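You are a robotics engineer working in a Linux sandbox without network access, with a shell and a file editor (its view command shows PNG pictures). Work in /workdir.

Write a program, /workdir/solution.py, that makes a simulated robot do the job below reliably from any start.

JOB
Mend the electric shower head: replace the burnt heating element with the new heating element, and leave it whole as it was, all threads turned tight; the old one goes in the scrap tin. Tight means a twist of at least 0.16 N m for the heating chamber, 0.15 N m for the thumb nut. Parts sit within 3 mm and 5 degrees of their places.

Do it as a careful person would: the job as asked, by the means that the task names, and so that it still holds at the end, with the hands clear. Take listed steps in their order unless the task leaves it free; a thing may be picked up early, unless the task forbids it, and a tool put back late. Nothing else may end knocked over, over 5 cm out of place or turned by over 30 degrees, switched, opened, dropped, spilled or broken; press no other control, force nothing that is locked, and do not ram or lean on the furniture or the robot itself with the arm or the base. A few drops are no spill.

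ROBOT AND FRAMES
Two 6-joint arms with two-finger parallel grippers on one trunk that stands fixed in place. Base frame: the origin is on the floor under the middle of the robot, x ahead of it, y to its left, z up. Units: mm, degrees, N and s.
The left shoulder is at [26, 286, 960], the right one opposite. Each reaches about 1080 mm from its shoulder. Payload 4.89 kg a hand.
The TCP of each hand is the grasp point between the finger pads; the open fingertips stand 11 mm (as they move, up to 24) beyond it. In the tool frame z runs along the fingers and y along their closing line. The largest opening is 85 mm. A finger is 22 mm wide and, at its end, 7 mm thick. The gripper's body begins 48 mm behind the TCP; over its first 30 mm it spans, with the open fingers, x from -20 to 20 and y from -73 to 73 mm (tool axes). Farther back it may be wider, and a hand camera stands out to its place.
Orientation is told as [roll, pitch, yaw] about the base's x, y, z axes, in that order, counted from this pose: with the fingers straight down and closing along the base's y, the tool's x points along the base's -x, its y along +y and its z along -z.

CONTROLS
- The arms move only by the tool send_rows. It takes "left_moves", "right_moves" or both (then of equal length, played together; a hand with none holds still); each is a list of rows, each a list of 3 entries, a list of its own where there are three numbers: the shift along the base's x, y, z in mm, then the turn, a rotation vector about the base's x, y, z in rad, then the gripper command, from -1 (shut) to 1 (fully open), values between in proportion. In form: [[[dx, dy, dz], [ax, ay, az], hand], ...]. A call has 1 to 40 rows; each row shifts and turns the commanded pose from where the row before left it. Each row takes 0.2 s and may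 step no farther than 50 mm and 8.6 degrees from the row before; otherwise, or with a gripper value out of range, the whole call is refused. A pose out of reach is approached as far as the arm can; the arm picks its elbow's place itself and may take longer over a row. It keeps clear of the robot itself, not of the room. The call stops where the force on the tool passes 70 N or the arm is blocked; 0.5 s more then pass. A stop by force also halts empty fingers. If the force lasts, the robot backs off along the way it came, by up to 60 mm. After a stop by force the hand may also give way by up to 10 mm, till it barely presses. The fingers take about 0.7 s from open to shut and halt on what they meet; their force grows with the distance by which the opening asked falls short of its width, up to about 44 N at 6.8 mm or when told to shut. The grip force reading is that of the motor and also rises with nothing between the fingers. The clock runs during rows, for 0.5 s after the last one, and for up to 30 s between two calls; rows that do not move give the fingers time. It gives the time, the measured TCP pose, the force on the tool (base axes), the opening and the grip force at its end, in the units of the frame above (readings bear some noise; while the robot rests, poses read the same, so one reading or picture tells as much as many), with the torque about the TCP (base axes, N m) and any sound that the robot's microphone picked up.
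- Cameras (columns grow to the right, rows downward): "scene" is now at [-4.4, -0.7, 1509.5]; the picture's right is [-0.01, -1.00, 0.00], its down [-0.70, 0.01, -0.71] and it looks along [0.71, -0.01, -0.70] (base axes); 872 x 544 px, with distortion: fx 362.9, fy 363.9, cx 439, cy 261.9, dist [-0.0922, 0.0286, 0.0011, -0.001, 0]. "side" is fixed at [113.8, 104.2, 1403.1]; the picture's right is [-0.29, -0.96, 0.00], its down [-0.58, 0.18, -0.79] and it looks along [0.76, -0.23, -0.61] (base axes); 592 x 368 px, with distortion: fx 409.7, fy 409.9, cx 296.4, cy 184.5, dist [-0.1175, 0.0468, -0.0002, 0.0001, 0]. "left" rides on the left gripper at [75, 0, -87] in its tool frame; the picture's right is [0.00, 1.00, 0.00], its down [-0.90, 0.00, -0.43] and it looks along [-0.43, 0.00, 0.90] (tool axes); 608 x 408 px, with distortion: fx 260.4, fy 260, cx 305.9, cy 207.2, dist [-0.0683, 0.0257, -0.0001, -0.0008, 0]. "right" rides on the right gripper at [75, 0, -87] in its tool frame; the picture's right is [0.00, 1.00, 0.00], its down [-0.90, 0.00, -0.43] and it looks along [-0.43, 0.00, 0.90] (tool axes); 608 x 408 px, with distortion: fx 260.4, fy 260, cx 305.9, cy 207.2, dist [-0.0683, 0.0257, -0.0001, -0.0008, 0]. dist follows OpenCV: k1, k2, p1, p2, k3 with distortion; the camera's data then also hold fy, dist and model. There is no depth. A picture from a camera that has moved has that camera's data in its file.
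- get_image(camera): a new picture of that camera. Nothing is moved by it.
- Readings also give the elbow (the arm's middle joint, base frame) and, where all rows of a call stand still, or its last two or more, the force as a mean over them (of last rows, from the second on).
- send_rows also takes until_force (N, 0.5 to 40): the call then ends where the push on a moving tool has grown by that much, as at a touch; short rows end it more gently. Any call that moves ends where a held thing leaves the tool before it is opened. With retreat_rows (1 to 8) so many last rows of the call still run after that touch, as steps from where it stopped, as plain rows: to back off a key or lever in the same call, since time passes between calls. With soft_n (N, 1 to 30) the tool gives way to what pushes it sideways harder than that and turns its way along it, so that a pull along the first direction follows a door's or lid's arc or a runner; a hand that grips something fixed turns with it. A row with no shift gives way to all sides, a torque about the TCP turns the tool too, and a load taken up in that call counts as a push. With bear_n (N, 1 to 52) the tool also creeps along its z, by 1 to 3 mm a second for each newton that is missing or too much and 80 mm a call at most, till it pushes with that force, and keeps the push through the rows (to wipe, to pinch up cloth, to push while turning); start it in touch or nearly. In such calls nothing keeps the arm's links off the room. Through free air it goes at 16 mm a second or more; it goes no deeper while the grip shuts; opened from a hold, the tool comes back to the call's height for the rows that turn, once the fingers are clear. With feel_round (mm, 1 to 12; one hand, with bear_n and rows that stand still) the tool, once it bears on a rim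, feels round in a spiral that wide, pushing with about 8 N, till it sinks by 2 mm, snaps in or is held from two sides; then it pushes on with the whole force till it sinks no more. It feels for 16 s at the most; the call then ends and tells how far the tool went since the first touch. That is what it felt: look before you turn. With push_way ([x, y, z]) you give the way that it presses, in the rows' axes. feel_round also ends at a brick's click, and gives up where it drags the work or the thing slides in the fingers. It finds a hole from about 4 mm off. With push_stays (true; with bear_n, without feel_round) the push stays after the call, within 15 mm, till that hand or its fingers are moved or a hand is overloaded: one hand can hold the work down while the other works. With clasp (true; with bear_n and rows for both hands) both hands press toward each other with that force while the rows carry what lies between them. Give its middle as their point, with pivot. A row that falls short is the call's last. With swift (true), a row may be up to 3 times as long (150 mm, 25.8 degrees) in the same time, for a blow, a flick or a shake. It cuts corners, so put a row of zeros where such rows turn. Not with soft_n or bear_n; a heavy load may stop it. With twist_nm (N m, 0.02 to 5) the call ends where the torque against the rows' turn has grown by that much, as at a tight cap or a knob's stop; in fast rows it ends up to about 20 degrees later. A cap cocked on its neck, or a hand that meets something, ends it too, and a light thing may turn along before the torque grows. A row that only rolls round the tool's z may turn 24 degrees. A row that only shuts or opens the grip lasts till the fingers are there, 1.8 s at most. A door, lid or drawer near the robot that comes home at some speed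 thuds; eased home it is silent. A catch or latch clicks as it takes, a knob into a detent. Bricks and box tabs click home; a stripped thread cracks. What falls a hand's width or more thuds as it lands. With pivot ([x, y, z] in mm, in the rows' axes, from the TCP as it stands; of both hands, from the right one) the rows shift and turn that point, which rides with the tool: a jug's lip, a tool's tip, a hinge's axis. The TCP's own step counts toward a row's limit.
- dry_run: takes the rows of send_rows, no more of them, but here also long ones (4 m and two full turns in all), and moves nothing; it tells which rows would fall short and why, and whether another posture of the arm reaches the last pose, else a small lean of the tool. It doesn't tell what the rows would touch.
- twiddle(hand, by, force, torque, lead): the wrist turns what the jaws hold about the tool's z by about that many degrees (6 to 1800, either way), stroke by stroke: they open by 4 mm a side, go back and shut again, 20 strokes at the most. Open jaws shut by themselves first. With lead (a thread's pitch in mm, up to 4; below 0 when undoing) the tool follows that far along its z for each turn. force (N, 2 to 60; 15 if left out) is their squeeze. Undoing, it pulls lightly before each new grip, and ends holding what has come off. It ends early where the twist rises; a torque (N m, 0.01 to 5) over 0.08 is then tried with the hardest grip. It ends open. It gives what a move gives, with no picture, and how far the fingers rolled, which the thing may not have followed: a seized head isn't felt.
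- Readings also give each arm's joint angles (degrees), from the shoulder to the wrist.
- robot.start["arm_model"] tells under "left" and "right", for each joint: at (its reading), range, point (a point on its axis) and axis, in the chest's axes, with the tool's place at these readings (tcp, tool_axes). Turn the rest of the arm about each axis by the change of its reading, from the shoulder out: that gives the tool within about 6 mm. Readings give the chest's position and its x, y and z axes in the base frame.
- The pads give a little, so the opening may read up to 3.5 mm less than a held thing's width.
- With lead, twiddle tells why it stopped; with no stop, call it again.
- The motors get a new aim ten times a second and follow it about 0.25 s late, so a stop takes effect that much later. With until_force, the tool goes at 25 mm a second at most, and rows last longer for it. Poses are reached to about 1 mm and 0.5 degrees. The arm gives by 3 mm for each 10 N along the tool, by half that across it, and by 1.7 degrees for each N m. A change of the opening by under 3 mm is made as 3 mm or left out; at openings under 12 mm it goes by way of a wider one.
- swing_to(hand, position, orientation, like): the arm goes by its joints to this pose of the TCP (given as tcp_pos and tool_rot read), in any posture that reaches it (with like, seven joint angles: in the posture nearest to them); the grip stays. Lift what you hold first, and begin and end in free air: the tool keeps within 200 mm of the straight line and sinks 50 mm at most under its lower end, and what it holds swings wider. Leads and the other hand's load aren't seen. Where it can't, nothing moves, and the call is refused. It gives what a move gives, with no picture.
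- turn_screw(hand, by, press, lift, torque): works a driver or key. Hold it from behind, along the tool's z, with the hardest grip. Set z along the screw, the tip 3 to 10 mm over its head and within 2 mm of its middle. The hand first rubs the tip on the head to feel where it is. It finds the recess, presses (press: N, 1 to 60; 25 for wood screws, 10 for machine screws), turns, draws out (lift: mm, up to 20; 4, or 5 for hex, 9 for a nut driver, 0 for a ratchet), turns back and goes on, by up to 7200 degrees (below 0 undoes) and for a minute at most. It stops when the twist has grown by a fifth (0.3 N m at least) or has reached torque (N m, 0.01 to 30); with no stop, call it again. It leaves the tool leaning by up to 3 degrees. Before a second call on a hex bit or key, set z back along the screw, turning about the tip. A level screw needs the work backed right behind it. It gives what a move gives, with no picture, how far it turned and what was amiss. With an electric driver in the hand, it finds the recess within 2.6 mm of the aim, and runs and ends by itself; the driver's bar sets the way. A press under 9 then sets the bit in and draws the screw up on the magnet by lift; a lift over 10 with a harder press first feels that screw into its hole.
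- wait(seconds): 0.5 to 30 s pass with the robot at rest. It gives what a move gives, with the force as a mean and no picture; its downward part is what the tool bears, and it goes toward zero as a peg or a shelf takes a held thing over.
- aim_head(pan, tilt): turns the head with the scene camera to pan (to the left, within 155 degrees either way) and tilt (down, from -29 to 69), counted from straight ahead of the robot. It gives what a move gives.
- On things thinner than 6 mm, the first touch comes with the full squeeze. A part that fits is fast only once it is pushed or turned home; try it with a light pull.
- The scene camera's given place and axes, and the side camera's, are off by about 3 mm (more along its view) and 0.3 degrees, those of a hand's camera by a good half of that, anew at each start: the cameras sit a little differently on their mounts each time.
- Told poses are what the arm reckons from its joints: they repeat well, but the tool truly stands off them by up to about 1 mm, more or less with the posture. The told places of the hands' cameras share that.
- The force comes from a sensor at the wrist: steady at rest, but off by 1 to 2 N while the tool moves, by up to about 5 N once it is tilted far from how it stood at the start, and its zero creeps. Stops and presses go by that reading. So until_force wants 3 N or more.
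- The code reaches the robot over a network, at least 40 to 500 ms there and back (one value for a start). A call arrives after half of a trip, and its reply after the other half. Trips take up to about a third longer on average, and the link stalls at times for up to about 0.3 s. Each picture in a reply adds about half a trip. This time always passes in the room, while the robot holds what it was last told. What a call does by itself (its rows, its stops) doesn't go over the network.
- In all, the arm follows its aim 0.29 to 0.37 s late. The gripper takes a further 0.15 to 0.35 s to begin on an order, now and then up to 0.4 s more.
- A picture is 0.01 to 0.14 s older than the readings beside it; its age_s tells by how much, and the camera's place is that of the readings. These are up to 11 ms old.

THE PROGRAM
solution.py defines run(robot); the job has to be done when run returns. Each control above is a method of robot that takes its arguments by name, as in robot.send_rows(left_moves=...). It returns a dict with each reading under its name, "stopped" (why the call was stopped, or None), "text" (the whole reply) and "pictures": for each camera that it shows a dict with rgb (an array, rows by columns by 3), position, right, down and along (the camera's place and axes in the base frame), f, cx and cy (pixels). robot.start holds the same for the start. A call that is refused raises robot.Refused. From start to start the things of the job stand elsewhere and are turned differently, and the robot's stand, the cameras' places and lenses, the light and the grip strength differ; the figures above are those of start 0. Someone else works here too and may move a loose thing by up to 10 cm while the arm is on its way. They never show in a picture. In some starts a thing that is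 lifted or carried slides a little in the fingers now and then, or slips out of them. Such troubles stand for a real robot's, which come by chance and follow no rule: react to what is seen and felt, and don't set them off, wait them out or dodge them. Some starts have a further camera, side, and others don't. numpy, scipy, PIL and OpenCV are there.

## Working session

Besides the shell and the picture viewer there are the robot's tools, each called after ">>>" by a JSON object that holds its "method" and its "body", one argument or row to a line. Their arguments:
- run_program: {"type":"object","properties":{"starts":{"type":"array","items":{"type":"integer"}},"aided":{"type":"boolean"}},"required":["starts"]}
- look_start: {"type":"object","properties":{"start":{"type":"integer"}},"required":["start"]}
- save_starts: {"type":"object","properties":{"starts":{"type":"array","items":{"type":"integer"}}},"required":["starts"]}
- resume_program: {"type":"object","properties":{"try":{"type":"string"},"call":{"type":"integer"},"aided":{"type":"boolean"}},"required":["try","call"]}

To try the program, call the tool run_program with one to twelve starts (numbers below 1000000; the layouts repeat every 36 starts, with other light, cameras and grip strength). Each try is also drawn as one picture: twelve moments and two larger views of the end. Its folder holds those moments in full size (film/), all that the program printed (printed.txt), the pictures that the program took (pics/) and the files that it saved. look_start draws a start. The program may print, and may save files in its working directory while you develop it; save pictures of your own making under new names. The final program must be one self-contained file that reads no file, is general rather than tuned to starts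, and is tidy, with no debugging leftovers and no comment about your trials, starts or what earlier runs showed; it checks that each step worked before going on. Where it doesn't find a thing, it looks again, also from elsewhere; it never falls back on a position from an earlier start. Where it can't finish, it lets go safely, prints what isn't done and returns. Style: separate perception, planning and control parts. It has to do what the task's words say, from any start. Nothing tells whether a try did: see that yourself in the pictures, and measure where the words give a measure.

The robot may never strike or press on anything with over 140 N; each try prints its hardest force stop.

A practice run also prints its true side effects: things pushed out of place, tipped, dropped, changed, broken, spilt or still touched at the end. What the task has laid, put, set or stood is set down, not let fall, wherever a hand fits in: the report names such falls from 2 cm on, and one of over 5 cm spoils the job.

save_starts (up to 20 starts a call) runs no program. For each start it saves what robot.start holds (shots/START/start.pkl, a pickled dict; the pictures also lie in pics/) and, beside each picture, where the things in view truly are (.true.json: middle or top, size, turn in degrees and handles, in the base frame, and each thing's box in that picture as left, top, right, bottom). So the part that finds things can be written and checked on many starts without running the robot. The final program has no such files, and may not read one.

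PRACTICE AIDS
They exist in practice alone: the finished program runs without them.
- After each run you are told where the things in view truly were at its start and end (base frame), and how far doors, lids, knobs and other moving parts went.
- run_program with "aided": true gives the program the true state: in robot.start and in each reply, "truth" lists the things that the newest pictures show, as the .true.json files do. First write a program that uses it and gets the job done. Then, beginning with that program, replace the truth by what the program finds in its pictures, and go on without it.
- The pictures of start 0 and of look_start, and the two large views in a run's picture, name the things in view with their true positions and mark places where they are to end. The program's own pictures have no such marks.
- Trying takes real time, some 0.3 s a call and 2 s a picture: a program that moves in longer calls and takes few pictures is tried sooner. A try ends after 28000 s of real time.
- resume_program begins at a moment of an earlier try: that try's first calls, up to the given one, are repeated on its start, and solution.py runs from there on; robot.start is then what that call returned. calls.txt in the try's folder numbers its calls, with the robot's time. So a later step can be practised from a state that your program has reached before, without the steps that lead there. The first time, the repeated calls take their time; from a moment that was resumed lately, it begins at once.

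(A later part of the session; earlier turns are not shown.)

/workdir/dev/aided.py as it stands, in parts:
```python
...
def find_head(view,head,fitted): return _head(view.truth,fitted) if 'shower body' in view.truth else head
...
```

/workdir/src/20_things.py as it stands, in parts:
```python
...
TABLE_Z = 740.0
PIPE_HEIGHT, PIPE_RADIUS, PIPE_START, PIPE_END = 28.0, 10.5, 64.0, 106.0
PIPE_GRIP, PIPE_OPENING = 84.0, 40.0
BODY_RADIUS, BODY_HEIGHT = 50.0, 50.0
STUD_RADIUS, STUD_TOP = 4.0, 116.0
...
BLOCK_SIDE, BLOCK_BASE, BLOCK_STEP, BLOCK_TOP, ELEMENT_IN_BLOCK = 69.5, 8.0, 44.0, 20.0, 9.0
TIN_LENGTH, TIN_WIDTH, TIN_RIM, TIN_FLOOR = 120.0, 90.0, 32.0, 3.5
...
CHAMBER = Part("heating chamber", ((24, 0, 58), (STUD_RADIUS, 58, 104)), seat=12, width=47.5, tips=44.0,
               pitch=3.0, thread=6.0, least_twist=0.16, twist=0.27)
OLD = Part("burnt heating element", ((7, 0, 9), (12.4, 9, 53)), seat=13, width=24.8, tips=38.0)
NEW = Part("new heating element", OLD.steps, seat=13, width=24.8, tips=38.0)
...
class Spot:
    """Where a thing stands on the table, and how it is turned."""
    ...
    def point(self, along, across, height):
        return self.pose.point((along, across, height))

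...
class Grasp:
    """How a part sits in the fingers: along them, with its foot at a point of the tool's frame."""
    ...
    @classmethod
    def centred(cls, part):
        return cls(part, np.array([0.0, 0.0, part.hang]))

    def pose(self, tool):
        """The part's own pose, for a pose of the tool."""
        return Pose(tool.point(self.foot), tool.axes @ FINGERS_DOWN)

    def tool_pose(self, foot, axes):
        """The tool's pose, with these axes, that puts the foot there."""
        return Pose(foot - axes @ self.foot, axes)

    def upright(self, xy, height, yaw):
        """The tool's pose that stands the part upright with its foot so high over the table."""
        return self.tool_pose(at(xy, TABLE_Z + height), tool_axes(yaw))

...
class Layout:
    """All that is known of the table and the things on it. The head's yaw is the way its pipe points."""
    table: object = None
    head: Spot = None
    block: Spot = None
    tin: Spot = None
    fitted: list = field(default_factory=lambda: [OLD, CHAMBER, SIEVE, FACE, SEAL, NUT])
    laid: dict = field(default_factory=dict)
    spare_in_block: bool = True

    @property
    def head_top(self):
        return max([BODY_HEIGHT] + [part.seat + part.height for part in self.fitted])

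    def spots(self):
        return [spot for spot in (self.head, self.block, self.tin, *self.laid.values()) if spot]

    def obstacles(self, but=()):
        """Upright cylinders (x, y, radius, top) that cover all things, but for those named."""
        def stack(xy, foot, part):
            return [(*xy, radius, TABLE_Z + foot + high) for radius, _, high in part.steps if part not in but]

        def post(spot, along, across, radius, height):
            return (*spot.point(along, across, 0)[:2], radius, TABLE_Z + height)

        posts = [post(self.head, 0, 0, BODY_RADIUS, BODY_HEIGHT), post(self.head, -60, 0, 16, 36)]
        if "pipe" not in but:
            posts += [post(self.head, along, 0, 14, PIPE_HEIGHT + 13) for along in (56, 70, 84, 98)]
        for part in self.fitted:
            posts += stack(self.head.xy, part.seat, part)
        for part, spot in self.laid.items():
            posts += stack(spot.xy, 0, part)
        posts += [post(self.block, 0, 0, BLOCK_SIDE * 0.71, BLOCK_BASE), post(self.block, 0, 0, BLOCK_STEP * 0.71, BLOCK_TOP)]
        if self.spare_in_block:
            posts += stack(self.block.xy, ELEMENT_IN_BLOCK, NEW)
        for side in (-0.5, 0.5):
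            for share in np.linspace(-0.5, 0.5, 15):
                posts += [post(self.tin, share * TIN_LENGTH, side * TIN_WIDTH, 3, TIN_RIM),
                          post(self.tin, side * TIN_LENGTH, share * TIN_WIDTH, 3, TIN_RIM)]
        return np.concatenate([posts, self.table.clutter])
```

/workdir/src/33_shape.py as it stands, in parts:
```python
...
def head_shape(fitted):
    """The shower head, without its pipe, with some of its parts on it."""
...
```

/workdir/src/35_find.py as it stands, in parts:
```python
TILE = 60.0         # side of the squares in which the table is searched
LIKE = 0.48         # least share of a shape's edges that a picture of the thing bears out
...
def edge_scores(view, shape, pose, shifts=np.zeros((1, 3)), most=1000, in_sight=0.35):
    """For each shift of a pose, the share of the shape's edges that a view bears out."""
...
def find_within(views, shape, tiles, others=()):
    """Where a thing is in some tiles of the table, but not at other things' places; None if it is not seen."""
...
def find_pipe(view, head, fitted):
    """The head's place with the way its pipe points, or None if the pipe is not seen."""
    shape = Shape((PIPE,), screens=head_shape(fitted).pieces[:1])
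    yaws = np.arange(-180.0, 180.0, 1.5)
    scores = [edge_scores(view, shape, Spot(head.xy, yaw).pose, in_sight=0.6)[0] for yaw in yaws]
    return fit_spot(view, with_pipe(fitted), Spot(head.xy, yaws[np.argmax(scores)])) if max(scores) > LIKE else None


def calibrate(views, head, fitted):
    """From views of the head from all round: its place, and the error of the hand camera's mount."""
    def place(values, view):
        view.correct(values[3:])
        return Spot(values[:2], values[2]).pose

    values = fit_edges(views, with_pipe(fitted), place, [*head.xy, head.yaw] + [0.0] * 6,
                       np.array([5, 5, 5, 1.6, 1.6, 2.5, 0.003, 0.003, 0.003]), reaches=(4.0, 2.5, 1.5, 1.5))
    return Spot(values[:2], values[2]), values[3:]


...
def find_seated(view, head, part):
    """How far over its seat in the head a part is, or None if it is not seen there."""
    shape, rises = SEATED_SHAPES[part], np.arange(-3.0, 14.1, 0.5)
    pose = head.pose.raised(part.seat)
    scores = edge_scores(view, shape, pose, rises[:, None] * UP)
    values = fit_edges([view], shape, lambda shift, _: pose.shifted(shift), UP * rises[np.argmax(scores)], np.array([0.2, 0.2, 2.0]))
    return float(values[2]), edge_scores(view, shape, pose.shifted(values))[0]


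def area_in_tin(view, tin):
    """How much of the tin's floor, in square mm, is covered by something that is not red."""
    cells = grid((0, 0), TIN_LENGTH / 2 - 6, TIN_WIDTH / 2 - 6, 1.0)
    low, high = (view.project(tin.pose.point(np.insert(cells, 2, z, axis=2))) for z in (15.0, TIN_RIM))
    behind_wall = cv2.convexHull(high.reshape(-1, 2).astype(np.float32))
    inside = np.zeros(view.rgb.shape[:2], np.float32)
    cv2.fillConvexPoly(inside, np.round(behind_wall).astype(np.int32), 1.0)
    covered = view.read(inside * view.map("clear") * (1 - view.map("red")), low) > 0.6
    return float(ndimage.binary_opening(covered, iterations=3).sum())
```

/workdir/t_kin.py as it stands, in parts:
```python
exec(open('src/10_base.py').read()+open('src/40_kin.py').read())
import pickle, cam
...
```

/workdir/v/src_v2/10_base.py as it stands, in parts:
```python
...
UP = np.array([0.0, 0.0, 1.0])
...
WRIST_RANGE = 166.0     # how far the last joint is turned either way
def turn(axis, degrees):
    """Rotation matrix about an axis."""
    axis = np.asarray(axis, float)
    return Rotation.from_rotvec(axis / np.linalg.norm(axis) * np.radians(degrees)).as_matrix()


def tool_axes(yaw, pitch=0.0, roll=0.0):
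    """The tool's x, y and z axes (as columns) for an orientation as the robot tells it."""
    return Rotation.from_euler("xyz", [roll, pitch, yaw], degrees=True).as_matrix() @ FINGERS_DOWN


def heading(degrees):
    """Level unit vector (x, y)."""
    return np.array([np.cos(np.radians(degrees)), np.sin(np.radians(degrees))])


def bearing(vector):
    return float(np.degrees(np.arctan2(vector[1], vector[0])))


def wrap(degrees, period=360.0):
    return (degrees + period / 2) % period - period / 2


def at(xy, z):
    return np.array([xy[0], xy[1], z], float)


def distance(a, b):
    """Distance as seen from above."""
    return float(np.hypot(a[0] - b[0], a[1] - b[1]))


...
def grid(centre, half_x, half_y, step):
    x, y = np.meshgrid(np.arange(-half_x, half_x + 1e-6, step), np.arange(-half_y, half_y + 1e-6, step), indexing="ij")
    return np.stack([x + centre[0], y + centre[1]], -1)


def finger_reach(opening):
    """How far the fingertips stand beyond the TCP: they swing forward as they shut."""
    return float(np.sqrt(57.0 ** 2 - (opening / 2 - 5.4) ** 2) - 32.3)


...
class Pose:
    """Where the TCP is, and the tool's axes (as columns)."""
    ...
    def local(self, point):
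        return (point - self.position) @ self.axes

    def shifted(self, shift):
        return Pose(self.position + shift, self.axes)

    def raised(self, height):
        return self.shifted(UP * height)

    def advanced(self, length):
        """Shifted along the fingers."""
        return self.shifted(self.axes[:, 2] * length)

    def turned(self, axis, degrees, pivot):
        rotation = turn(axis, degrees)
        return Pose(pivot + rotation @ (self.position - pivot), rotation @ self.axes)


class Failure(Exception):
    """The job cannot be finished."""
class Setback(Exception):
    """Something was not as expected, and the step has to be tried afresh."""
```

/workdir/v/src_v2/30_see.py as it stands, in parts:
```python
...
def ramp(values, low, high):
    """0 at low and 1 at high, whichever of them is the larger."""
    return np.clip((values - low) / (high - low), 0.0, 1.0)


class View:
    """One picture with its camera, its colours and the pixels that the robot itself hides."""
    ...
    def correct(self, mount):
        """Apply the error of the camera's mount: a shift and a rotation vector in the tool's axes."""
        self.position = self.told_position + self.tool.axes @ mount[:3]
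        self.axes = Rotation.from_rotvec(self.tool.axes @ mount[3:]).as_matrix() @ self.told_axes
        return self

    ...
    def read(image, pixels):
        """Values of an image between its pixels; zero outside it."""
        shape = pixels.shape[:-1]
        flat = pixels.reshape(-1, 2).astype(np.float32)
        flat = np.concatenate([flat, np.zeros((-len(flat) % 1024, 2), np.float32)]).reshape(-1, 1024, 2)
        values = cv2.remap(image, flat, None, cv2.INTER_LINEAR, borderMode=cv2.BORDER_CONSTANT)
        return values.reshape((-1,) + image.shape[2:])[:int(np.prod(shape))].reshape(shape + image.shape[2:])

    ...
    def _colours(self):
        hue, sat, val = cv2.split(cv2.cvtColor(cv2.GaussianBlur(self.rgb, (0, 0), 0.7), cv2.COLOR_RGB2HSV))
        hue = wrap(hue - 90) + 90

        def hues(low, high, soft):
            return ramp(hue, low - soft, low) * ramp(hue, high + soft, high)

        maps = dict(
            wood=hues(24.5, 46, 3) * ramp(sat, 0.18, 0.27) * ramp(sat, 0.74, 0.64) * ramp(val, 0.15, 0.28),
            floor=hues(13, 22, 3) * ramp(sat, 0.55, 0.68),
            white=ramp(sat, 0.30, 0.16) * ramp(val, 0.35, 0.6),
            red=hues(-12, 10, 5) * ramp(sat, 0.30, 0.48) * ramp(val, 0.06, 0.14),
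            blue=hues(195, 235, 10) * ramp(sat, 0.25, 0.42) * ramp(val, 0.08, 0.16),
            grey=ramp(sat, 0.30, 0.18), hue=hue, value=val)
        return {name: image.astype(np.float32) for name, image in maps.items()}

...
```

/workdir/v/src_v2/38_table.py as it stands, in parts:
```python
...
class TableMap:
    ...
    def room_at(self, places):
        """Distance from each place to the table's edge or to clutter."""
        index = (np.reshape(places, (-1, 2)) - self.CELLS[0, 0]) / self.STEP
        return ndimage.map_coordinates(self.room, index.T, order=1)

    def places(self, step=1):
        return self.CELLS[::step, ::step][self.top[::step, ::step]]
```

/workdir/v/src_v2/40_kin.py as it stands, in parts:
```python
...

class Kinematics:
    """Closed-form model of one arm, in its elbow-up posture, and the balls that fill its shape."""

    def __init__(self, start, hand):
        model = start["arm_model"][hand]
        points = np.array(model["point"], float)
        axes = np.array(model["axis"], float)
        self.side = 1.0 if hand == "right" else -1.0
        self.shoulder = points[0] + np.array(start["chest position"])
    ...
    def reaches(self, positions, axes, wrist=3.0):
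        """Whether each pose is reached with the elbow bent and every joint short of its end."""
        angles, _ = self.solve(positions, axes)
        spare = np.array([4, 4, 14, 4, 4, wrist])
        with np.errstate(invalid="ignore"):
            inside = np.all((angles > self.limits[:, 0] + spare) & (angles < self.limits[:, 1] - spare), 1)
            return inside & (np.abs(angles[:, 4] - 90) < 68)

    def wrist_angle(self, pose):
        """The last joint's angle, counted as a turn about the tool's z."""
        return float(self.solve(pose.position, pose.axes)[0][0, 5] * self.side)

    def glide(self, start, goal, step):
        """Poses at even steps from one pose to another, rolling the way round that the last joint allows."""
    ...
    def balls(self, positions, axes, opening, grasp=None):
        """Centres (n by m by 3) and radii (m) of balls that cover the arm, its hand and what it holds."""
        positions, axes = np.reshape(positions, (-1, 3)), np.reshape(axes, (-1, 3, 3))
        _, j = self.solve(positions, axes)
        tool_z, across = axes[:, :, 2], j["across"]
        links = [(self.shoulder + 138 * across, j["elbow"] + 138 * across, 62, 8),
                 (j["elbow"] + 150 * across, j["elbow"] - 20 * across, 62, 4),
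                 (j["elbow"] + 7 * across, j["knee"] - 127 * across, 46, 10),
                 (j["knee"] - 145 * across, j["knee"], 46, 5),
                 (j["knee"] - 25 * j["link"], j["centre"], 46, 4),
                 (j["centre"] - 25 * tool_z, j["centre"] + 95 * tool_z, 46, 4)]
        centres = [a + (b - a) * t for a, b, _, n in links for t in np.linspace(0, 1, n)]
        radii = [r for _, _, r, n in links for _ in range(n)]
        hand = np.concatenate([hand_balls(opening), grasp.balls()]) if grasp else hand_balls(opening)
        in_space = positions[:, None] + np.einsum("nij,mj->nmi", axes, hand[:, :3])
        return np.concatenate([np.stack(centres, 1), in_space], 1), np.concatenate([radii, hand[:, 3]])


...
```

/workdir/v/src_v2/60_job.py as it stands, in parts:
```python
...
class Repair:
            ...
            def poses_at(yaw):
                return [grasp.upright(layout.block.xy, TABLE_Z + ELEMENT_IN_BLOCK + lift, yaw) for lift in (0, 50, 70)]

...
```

```bash
cd /workdir && grep -n "SLOT" *.py | grep -v solution | head; cat t_h.py; cat lib.py; sed -n 1,60p dset.py
```

```text
t_e.py:23:            sc,s=match(v,SLOT if r['held'] else BLOCK,Spot(xy+[3,-4])); key='slot' if r['held'] else 'block'; err=np.r_[s.xy-xy,wrap(s.yaw-t['yaw'],180 if r['held'] else 90)]
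t_f.py:24:            sc,s=match(v,SLOT if r['held'] else BLOCK,Spot(xy+[3,-4])); key='slot' if r['held'] else 'block'; err=np.r_[s.xy-xy,wrap(s.yaw-t['yaw'],180 if r['held'] else 90)]
from t_sv import *
import multiprocessing as mp, pickle
def one(s):
    cv2.setNumThreads(1)
    st,T=ds.start(s); V=views(st); M=TableMap()
    for v in V: M.add(v)
    M.outline(); tiles=M.places(12); out={}
    for name,shape,lead in (('spray face',head_shape(PARTS),None),('spares block',BLOCK,SPARE),('scrap tin',TIN,'red')):
        t=time.time(); res=[]
        for k,v in enumerate(V):
            c=red_places(v,tiles) if lead=='red' else places_by_edges(v,lead or shape,tiles)
            for j,xy in enumerate(c):
                sc,sp=match(v,shape,Spot(xy),.6); res.append((sc,distance(sp.xy,T[name]['xy']),k,j,*sp.xy))
        out[name]=(np.array(res),time.time()-t)
    return s,out
if __name__=='__main__':
    with mp.Pool(2) as p: R=p.map(one,STARTS[::int(sys.argv[1])])
    pickle.dump(R,open('v/sv.pkl','wb'))
    for name in R[0][1]:
        print(name,np.mean([o[name][1] for s,o in R]).round(1),'s')
        for k in range(3):
            good=np.array([max([0]+[r[0] for r in o[name][0] if r[1]<20 and r[2]==k]) for s,o in R]); bad=np.array([max([0]+[r[0] for r in o[name][0] if r[1]>=20 and r[2]==k]) for s,o in R])
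            print('  cam',k,'good',np.percentile(good,[0,5,25,50,90]).round(2),'bad',np.percentile(bad,[50,90,100]).round(2),'wins',(good>bad).mean().round(2))
import glob
exec(''.join(open(f).read() for f in sorted(glob.glob('/workdir/src/*.py'))))
import pickle, glob, cv2, numpy as np, os
def load(f):
    r=pickle.load(open(f,'rb')); r['pic']['rgb']=cv2.imdecode(r['pic']['rgb'],1); r['bgr']=r['pic']['rgb'][...,::-1].copy(); r['file']=f; return r
def files(run): return sorted(glob.glob('runs/%s*/d*.pkl'%run))
def view(r,L=None):
    import lib
    L=L or lib
    arms={h:(L.Pose(a[0],a[1]),a[2],a[3],a[4]) for h,a in r['arms'].items()}
    return L.View(r['pic'],arms,r['camera'] if r['camera'] in arms else None)
def crop(r,v,point,half,size=360):
    u=v.project(np.array(point,float)); s=size/2/half
    M=np.array([[s,0,size/2-s*u[0]],[0,s,size/2-s*u[1]]])
    return cv2.warpAffine(r['bgr'],M,(size,size),flags=cv2.INTER_CUBIC),M
```

```bash
cd /workdir && cp -r src v/src_v3 && python3 - <<'EOF'
import re
def sub(path, old, new, count=1):
    s=open(path).read()
    assert old in s, (path, old)
    open(path,'w').write(s.replace(old,new,count))

# ---- things
sub('src/20_things.py','''    def centred(cls, part):
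        return cls(part, np.array([0.0, 0.0, part.hang]))
''','''    def centred(cls, part):
        return cls(part, np.array([0.0, 0.0, part.hang]))

    @classmethod
    def taken(cls, part, tool, xy, height):
        """Of a part that stood there: the fingers centre it along their closing line only."""
        return cls(part, tool.local(at(xy, TABLE_Z + height)) * (1, 0, 1))
''')
sub('src/20_things.py','''    spare_in_block: bool = True

    @property
    def head_top(self):
        return max([BODY_HEIGHT] + [part.seat + part.height for part in self.fitted])

    def spots(self):
        return [spot for spot in (self.head, self.block, self.tin, *self.laid.values()) if spot]
''','''    in_block: list = field(default_factory=lambda: [NEW])
    in_tin: list = field(default_factory=list)

    @property
    def head_top(self):
        return max([BODY_HEIGHT] + [part.seat + part.height for part in self.fitted])

    @property
    def tallest(self):
        """The height of the tallest thing that can be shifted on the table."""
        return max([self.head_top, ELEMENT_IN_BLOCK + NEW.height] + [part.height for part in self.laid])

    def has(self, part):
        """Whether it is known where a part rests."""
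        return any(part in place for place in (self.fitted, self.laid, self.in_block, self.in_tin))

    def places(self, but=None):
        """Where the things stand that have been found."""
        return [spot.xy for spot in (self.head, self.block, self.tin, *self.laid.values()) if spot and spot is not but]
''')
sub('src/20_things.py','''        if self.spare_in_block:
            posts += stack(self.block.xy, ELEMENT_IN_BLOCK, NEW)
''','''        for part in self.in_block:
            posts += stack(self.block.xy, ELEMENT_IN_BLOCK, part)
''')
# ---- see
sub('src/30_see.py','''            white=ramp(sat, 0.30, 0.16) * ramp(val, 0.35, 0.6),
            red=hues(-12, 10, 5) * ramp(sat, 0.30, 0.48) * ramp(val, 0.06, 0.14),
            blue=hues(195, 235, 10) * ramp(sat, 0.25, 0.42) * ramp(val, 0.08, 0.16),
            grey=ramp(sat, 0.30, 0.18), hue=hue, value=val)
''','''            red=hues(-12, 10, 5) * ramp(sat, 0.30, 0.48) * ramp(val, 0.06, 0.14))
''')
# ---- find
sub('src/35_find.py','''    return float(values[2]), edge_scores(view, shape, pose.shifted(values))[0]
''','''    return float(values[2]) if edge_scores(view, shape, pose.shifted(values))[0] > 0.75 * LIKE else None
''')
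sub('src/35_find.py','''def area_in_tin(view, tin):
    """How much of the tin's floor, in square mm, is covered by something that is not red."""
''','''def lies_in_tin(view, tin):
    """Whether something that is not red covers as much of the tin's floor as a heating element does."""
''')
sub('src/35_find.py','''    return float(ndimage.binary_opening(covered, iterations=3).sum())
''','''    return bool(ndimage.binary_opening(covered, iterations=3).sum() > OLD.width * OLD.height / 2)
''')
sub('src/35_find.py','''def calibrate(views''','''def find_head(view, tiles, fitted):
    """Where the head is in some tiles of the table, if it is seen there with its pipe."""
    spot = find_within([view], head_shape(fitted), tiles)
    return spot and find_pipe(view, spot, fitted)


def calibrate(views''')
# ---- table
sub('src/38_table.py','''    def places(self, step=1):
        return self.CELLS[::step, ::step][self.top[::step, ::step]]
''','''    def tiles(self, side=TILE):
        """The middles of square tiles that cover the table, but for its very edge."""
        every = slice(None, None, int(side / self.STEP))
        return self.CELLS[every, every][ndimage.binary_erosion(self.top, iterations=6)[every, every]]
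''')
sub('src/40_kin.py','''j["elbow"] - 20 * across, 62, 4)''','''j["elbow"] - 20 * across, 84, 4)''')
EOF
cat > src/45_plan.py <<'EOF'


def gaps_to_posts(centres, radii, posts):
    """For each pose, the least gap between its balls and some upright cylinders."""
    low, high = centres.min((0, 1)) - 150, centres.max((0, 1)) + 150
    posts = posts[np.all((posts[:, :2] > low[:2]) & (posts[:, :2] < high[:2]), 1) & (posts[:, 3] > low[2])]
    gaps = np.full(len(centres), 100.0)
    for x, y, radius, top in posts:
        aside = np.hypot(centres[..., 0] - x, centres[..., 1] - y) - radius
        above = centres[..., 2] - top
        gap = np.hypot(np.maximum(aside, 0), np.maximum(above, 0)) + np.minimum(np.maximum(aside, above), 0)
        gaps = np.minimum(gaps, (gap - radii).min(1))
    return gaps


def gaps_to_balls(centres, radii, other_centres, other_radii):
    gaps = cdist(centres.reshape(-1, 3), other_centres.reshape(-1, 3)).reshape(centres.shape[:2] + (-1,))
    return (gaps - radii[:, None] - np.ravel(other_radii)).min((1, 2))


def stand_off(hold, share=1.0):
    """A pose on the left hand's line of approach to the pipe. At its far end, the hand is higher than the head."""
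    return hold.advanced(-90 * share).raised(60 * share)


class Planner:
    """Chooses poses and ways that an arm reaches, and that keep it clear of the things and of the other arm."""
    ARM_GAP = 8.0       # wanted between the two arms on top of what is wanted between an arm and a thing

    def __init__(self, layout, arms):
        self.layout, self.left, self.right = layout, arms["left"], arms["right"]
        self.tried_places = []

    def outward(self, xy):
        """The way from the right shoulder to a place."""
        return bearing(xy - self.right.model.shoulder[:2])

    def gaps(self, arm, poses, opening, grasp=None, but=()):
        """The room round the arm, and round what it holds, in each pose; far below zero if out of reach."""
        positions, axes = np.array([p.position for p in poses]), np.array([p.axes for p in poses])
        gaps = np.full(len(poses), -999.0)
        good = arm.model.reaches(positions, axes)
        if good.any():
            centres, radii = arm.model.balls(positions[good], axes[good], opening, grasp)
            other = self.left if arm is self.right else self.right
            gaps[good] = np.minimum(gaps_to_posts(centres, radii, self.layout.obstacles(but)),
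                                    gaps_to_balls(centres, radii, *other.balls()) - self.ARM_GAP)
        return gaps

    def route(self, arm, goal, grasp=None, wanted=14.0):
        """Corners of a way through free air to a pose, or None. A long way leads over all that can be shifted."""
        start = arm.pose
        at_start, at_goal = self.gaps(arm, [start, goal], arm.opening, grasp)
        if at_goal < 0:
            return None
        over_all = TABLE_Z + self.layout.tallest + HEADROOM + (grasp.foot[2] if grasp else finger_reach(0))
        ways = [[goal]] if distance(start.position, goal.position) < 25 else []
        for z in np.arange(over_all, TABLE_Z + 380, 20.0):
            up, over = start.at_least(z), goal.at_least(z)
            ways += [[up, over, goal], [up, Pose(up.position, goal.axes), over, goal], [up, Pose(over.position, start.axes), over, goal]]
        for least, corners in product((wanted, wanted / 3), ways):
            poses = [pose for a, b in zip([start] + corners, corners) for pose in arm.model.glide(a, b, 12.0)]
            from_ends = cdist([pose.position for pose in poses], [start.position, goal.position])
            needed = np.minimum((0.1 * from_ends + (max(at_start, -30), at_goal)).min(1) - 1, least)
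            if np.all(self.gaps(arm, poses, arm.opening, grasp) >= needed):
                return corners
        return None

    def best_yaw(self, poses_at, opening, grasp=None, but=(), yaws=None, prefer=None):
        """The right hand's yaw whose poses, as poses_at(yaw) gives them, leave room, near a preferred one; and that room."""
        prefer = self.right.pose.yaw if prefer is None else prefer
        yaws = prefer + np.arange(-180.0, 180.0, 15.0) if yaws is None else np.asarray(yaws, float)
        poses = [pose for yaw in yaws for pose in poses_at(yaw)]
        gaps = self.gaps(self.right, poses, opening, grasp, but).reshape(len(yaws), -1).min(1)
        best = np.argmax(np.minimum(gaps, 16.0) - np.abs(wrap(yaws - prefer)) / 45.0)
        return float(yaws[best]), float(gaps[best])

    def lookout(self, xy, side, grasp):
        """A pose from which the right hand's camera sees a place from above and from some side, or None."""
        yaw = self.outward(xy) + side
        poses = [Pose.upright(xy - back * heading(yaw), TABLE_Z + height, yaw)
                 for back in (30, 90, 150, 210) for height in (220, 280)]
        gaps = self.gaps(self.right, poses, self.right.opening, grasp)
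        return next((pose for pose, gap in zip(poses, gaps) if gap > 20), None)

    def hold_poses(self):
        """Poses in which the left hand takes the pipe and leaves the right hand room to turn, the best first."""
        head = self.layout.head
        pipe, across = at(heading(head.yaw), 0), at(heading(head.yaw + 90), 0)
        grip = head.point(PIPE_GRIP, 0, PIPE_HEIGHT)
        work = [Grasp.centred(CHAMBER).upright(head.xy, CHAMBER.seat + lift, yaw) for lift in (0, 50, 100) for yaw in range(0, 360, 20)]
        centres, radii = self.right.model.balls([p.position for p in work], [p.axes for p in work], CHAMBER.width + 16)
        centres = centres[np.isfinite(centres).all((1, 2))]
        found = []
        for lean, roll, flip in product(range(20, 66, 4), range(-48, 49, 8), (0, 180)):
            pose = Pose.upright(grip, grip[2] + 13.0, head.yaw + flip).turned(across, lean, grip).turned(pipe, roll, grip)
            way = [stand_off(pose, share) for share in (0, 0.15, 0.3, 0.5, 1)]
            positions, axes = [p.position for p in way], [p.axes for p in way]
            if not self.left.model.reaches(positions, axes, wrist=12.0).all():
                continue
            balls, sizes = self.left.model.balls(positions, axes, PIPE_OPENING)
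            to_things = gaps_to_posts(balls, sizes, self.layout.obstacles(but=("pipe",))).min()
            to_table = (balls[..., 2] - sizes).min() - TABLE_Z
            to_right = gaps_to_balls(balls[::2], sizes, centres, np.broadcast_to(radii, centres.shape[:2])).min()
            if min(to_things - 4, to_table - 1, to_right - 8) > 0:
                worth = min(to_things, 18) + min(to_table, 8) + min(to_right, 26) - abs(roll) / 5 - abs(lean - 50) / 10
                found.append((worth, pose))
        return [pose for _, pose in sorted(found, key=lambda pair: -pair[0])]

    def resting_place(self, grasp):
        """A free spot near the head, not tried before and off the way to its pipe, with the yaw to set a part down in."""
        part, head = grasp.part, self.layout.head
        places = grid(head.xy, 324, 324, 12).reshape(-1, 2)
        kept_free = [(*xy, 10) for xy in self.tried_places + [head.point(along, 0, 0)[:2] for along in (120, 150, 180)]]
        posts = np.concatenate([self.layout.obstacles()[:, :3], kept_free])
        room = np.minimum((cdist(places, posts[:, :2]) - posts[:, 2]).min(1), self.layout.table.room_at(places) - 15)
        reach = np.linalg.norm(places - self.right.model.shoulder[:2], axis=1)
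        cost = np.linalg.norm(places - head.xy, axis=1) + np.maximum(reach - 820, 0)
        for margin, wanted in ((42, 15), (30, 10), (18, 6)):
            free = np.flatnonzero(room > part.radius + margin)
            for xy in places[free[np.argsort(cost[free])]][:250]:
                def column(yaw):
                    return [grasp.upright(xy, lift, yaw) for lift in (0, 40, 80, STUD_TOP + HEADROOM)]

                if self.gaps(self.right, column(self.outward(xy))[::3], part.width).min() > -200:
                    yaw, gap = self.best_yaw(column, part.width + 26, grasp)
                    if gap > wanted:
                        self.tried_places.append(xy)
                        return Spot(xy, yaw)
        raise Failure(f"there is no free place for the {part.name}")

    def tin_pose(self, grasp):
        """A pose that lays the held element, leaning far over, on the tin's floor."""
        tin, found = self.layout.tin, []
        for lean, way, flip in product(range(20, 56, 5), range(-90, 91, 15), (0, 180)):
            outward = self.outward(tin.xy) + way
            foot = at(tin.xy + 18 * heading(outward), TABLE_Z + TIN_FLOOR + 6)
            pose = grasp.tool_pose(foot, tool_axes(outward, -lean) @ turn(UP, flip))
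            gap = self.gaps(self.right, [pose, pose.raised(35), pose.raised(70)], grasp.part.width + 14, grasp).min()
            found.append((min(gap, 14.0) * 2 - abs(lean - 40) / 2 - abs(way) / 15, gap, pose))
        _, gap, pose = max(found, key=lambda entry: entry[0])
        if gap < 1:
            raise Blocked("the scrap tin is out of reach")
        return pose
EOF
cat > src/50_control.py <<'EOF'


# ======================================================================================
# Control
# ======================================================================================

class Arm:
    """Moves one arm and its fingers, and gives its readings."""
    GIVE = 0.3      # mm for each N along the tool
    SLACK = 1.3     # how far the measured pose may be from the commanded one in free air

    def __init__(self, rig, hand):
        self.rig, self.hand = rig, hand
        self.model = Kinematics(rig.readings, hand)
        self.aim, self.asked = self.pose, self.opening
        self.held_width = None
        self.idle_lift = self.idle_twist = 0.0

    def _reading(self, name):
        return self.rig.readings[f"{self.hand}_{name}"]

    @property
    def pose(self):
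        return Pose(np.array(self._reading("tcp_pos"), float), tool_axes(*self._reading("tool_rot")[::-1]))

    @property
    def opening(self):
        return float(self._reading("gripper_width"))

    @property
    def lift(self):
        """The upward force on the tool."""
        return self._reading("wrist_force")[2] - self.idle_lift

    @property
    def twist(self):
        """The torque on the tool about the vertical."""
        return self._reading("ft_torque")[2] - self.idle_twist

    def tare(self):
        """Take the force and torque in free air as zero."""
        self.rest()
        self.idle_lift, self.idle_twist = self._reading("wrist_force")[2], self._reading("ft_torque")[2]

    def balls(self):
        centres, radii = self.model.balls(self.pose.position, self.pose.axes, self.opening)
        return centres[0], radii

    def send(self, steps, still=0, **options):
        """Run steps of (shift, rotation vector), then rest for some rows. Returns why it stopped, or None."""
        fingers = float(np.clip(self.asked / 42.5 - 1, -1, 1))
        steps = list(steps) + [(np.zeros(3), np.zeros(3))] * still
        for first in range(0, len(steps), 40):
            batch = steps[first:first + 40]
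            rows = [[shift.tolist(), rotation.tolist(), fingers] for shift, rotation in batch]
            reply = self.rig.call("send_rows", **{f"{self.hand}_moves": rows}, **options)
            stopped = reply["stopped"] or next((name for name in reply if "out of reach" in name), None)
            self._note(batch, stopped, options)
            if self.held_width and not self._holds(self.held_width):
                self.held_width = None
                raise Setback(f"what the {self.hand} hand held has slipped out")
            if stopped:
                return stopped
        return None

    def _note(self, steps, stopped, options):
        """Keep track of the commanded pose, which the measured one follows only roughly."""
        start, seen = self.aim, self.pose
        for shift, rotation in steps:
            self.aim = Pose(self.aim.position + shift, Rotation.from_rotvec(rotation).as_matrix() @ self.aim.axes)
        line = self.aim.position - start.position
        if stopped and "row's line" in stopped and line.any():
            self.aim = start.shifted(line * ((seen.position - start.position) @ line) / (line @ line))
        elif stopped or not self.held_width and np.linalg.norm(seen.position - self.aim.position) > self.SLACK:
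            self.aim = seen
        elif "bear_n" in options:
            self.aim = self.aim.raised(seen.position[2] - self.GIVE * options["bear_n"] - self.aim.position[2])

    def follow(self, poses, **options):
        steps = [(b.position - a.position, Rotation.from_matrix(b.axes @ a.axes.T).as_rotvec())
                 for a, b in zip([self.aim] + poses, poses)]
        return self.send(steps, **options)

    def move(self, corners, step=45.0):
        """Go through free air along straight lines, pausing at each corner."""
        poses, here = [], self.aim
        for corner in corners:
            if np.linalg.norm(corner.position - here.position) + 100 * np.abs(corner.axes - here.axes).max() > 0.3:
                poses += ([here] if poses else []) + self.model.glide(here, corner, step)
                here = corner
        stopped = self.follow(poses)
        if not stopped and np.linalg.norm(self.pose.position - here.position) > self.SLACK:
            self.aim = self.pose
            stopped = self.follow(self.model.glide(self.aim, here, step))
        if stopped:
            raise Blocked(f"the {self.hand} hand was stopped on its way")

    def feel(self, goal, force, step=5.0):
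        """Go slowly toward a pose, and tell whether something was touched on the way."""
        return bool(self.follow(self.model.glide(self.aim, goal, step), until_force=force))

    def nudge(self, height, step=1.5, still=2):
        """Raise (or lower) the commanded pose, whatever load the tool bears."""
        count = max(int(np.ceil(abs(height) / step)), 1)
        self.send([(UP * height / count, np.zeros(3))] * count, still)

    def ease(self):
        """Rise or sink till the tool hardly pushes or pulls."""
        for _ in range(5):
            if abs(self.lift) > 2.0:
                self.nudge(1.4 * self.GIVE * self.lift, 3.0, 3)

    def tug(self):
        """Pull lightly at what the fingers hold, and tell whether it is fast."""
        start = self.pose.position[2]
        for _ in range(8):
            self.nudge(1.5, still=3)
            if self.lift < -3.5:
                self.ease()
                return True
            if self.pose.position[2] > start + 3.5:
                break
        return False

    def roll(self, degrees, rise=0.0, step=22.0, **options):
        """Turn the upright tool about the vertical, anticlockwise as seen from above. Returns why it stopped, or None."""
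        count = max(int(np.ceil(abs(degrees) / step)), 1)
        return self.send([(UP * rise / count, UP * np.radians(degrees) / count)] * count, **options)

    def roll_room(self):
        """How far the upright tool can still turn clockwise (below zero) and anticlockwise."""
        wrist = self.model.wrist_angle(self.pose)
        return wrist - WRIST_RANGE, wrist + WRIST_RANGE

    def rest(self):
        """Stand still for a moment, so that the force readings are steady."""
        self.send([], still=3)

    def open(self, opening):
        self.asked, self.held_width = min(opening, 85.0), None
        if abs(self.opening - self.asked) > 2:
            self.send([], still=2)

    def grip(self, width, squeeze=0.0):
        """Shut the fingers, and tell whether they hold something of that width."""
        self.asked = squeeze
        self.send([], still=2)
        self.held_width = width if self._holds(width) else None
        return bool(self.held_width)

    def _holds(self, width):
        return max(width - 4.5, self.asked + 1.2) < self.opening < width + 2.5


class Rig:
    """The robot, with its latest readings, its arms and its cameras."""

    def __init__(self, robot):
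        self.robot, self.readings = robot, dict(robot.start)
        self.arms = {hand: Arm(self, hand) for hand in ("left", "right")}
        self.mount = np.zeros(6)
        self.heard = ""

    def call(self, control, **arguments):
        reply = getattr(self.robot, control)(**arguments)
        self.readings.update(reply)
        self.heard += str(reply.get("heard") or "")
        return reply

    def view(self, camera, picture):
        arms = {hand: (arm.pose, arm.opening, *arm.balls()) for hand, arm in self.arms.items()}
        view = View(picture, arms, camera if camera in arms else None)
        return view.correct(self.mount) if camera == "right" else view

    def first_views(self):
        return [self.view(camera, picture) for camera, picture in self.robot.start["pictures"].items()]

    def look(self, camera):
        return self.view(camera, self.call("get_image", camera=camera)["pictures"][camera])

    def face(self, xy):
        """Turn the scene camera toward a place on the table."""
        sight = at(xy, TABLE_Z) - self.robot.start["pictures"]["scene"]["position"]
        self.call("aim_head", pan=bearing(sight), tilt=min(bearing((np.hypot(*sight[:2]), -sight[2])), 65.0))
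EOF
python3 - <<'EOF'
def sub(path, old, new, count=1):
    s=open(path).read()
    assert old in s, (path, old)
    open(path,'w').write(s.replace(old,new,count))
sub('/workdir/src/10_base.py','''    def advanced(self, length):''','''    def at_least(self, z):
        """Raised to a level, unless it is higher."""
        return self.raised(max(z - self.position[2], 0.0))

    def advanced(self, length):''')
sub('/workdir/src/10_base.py','''and the step has to be tried afresh."""
''','''and the step has to be tried afresh."""


class Blocked(Setback):
    """A hand did not get where it should."""
''')
sub('/workdir/src/40_kin.py','''class Kinematics:''','''HEADROOM = 16.0     # kept between a hand, or what it holds, and a thing that it passes over


class Kinematics:''')
EOF
grep -h "ODD" runs/01[46]*/log.txt | cut -c1-300 | sort | uniq -c | head; grep -h "STOP" runs/01[46]*/log.txt | sed 's/.*STOP//; s/row [0-9]*/row N/' | sort | uniq -c
```

```text
      1       ODD {'right hand out of reach, approached as far as the arm can': 'row 11 (row 11: the arm would meet the other arm; short by 10.0 mm and 0.0 degrees)'}
      1       ODD {'right hand out of reach, approached as far as the arm can': 'row 11 (row 11: the arm would meet the other arm; short by 27.0 mm and 0.0 degrees)'}
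      1       ODD {'right hand out of reach, approached as far as the arm can': 'row 5 (row 5: the arm would meet the other arm; short by 10.0 mm and 0.0 degrees)'}
      1       ODD {'right hand out of reach, approached as far as the arm can': 'row 5 (row 5: the arm would meet the other arm; short by 18.0 mm and 0.0 degrees)'}
    116  stopped in row N (right hand): the force on the tool changed by as much as was asked; the commanded pose now lies on the row's line, as far along as the tool got
      1  stopped in row N (right hand): the held thing left the tool; the commanded pose is now the measured one
     15  stopped in row N (right hand): the torque grew by the amount asked; the commanded pose is now the measured one
```

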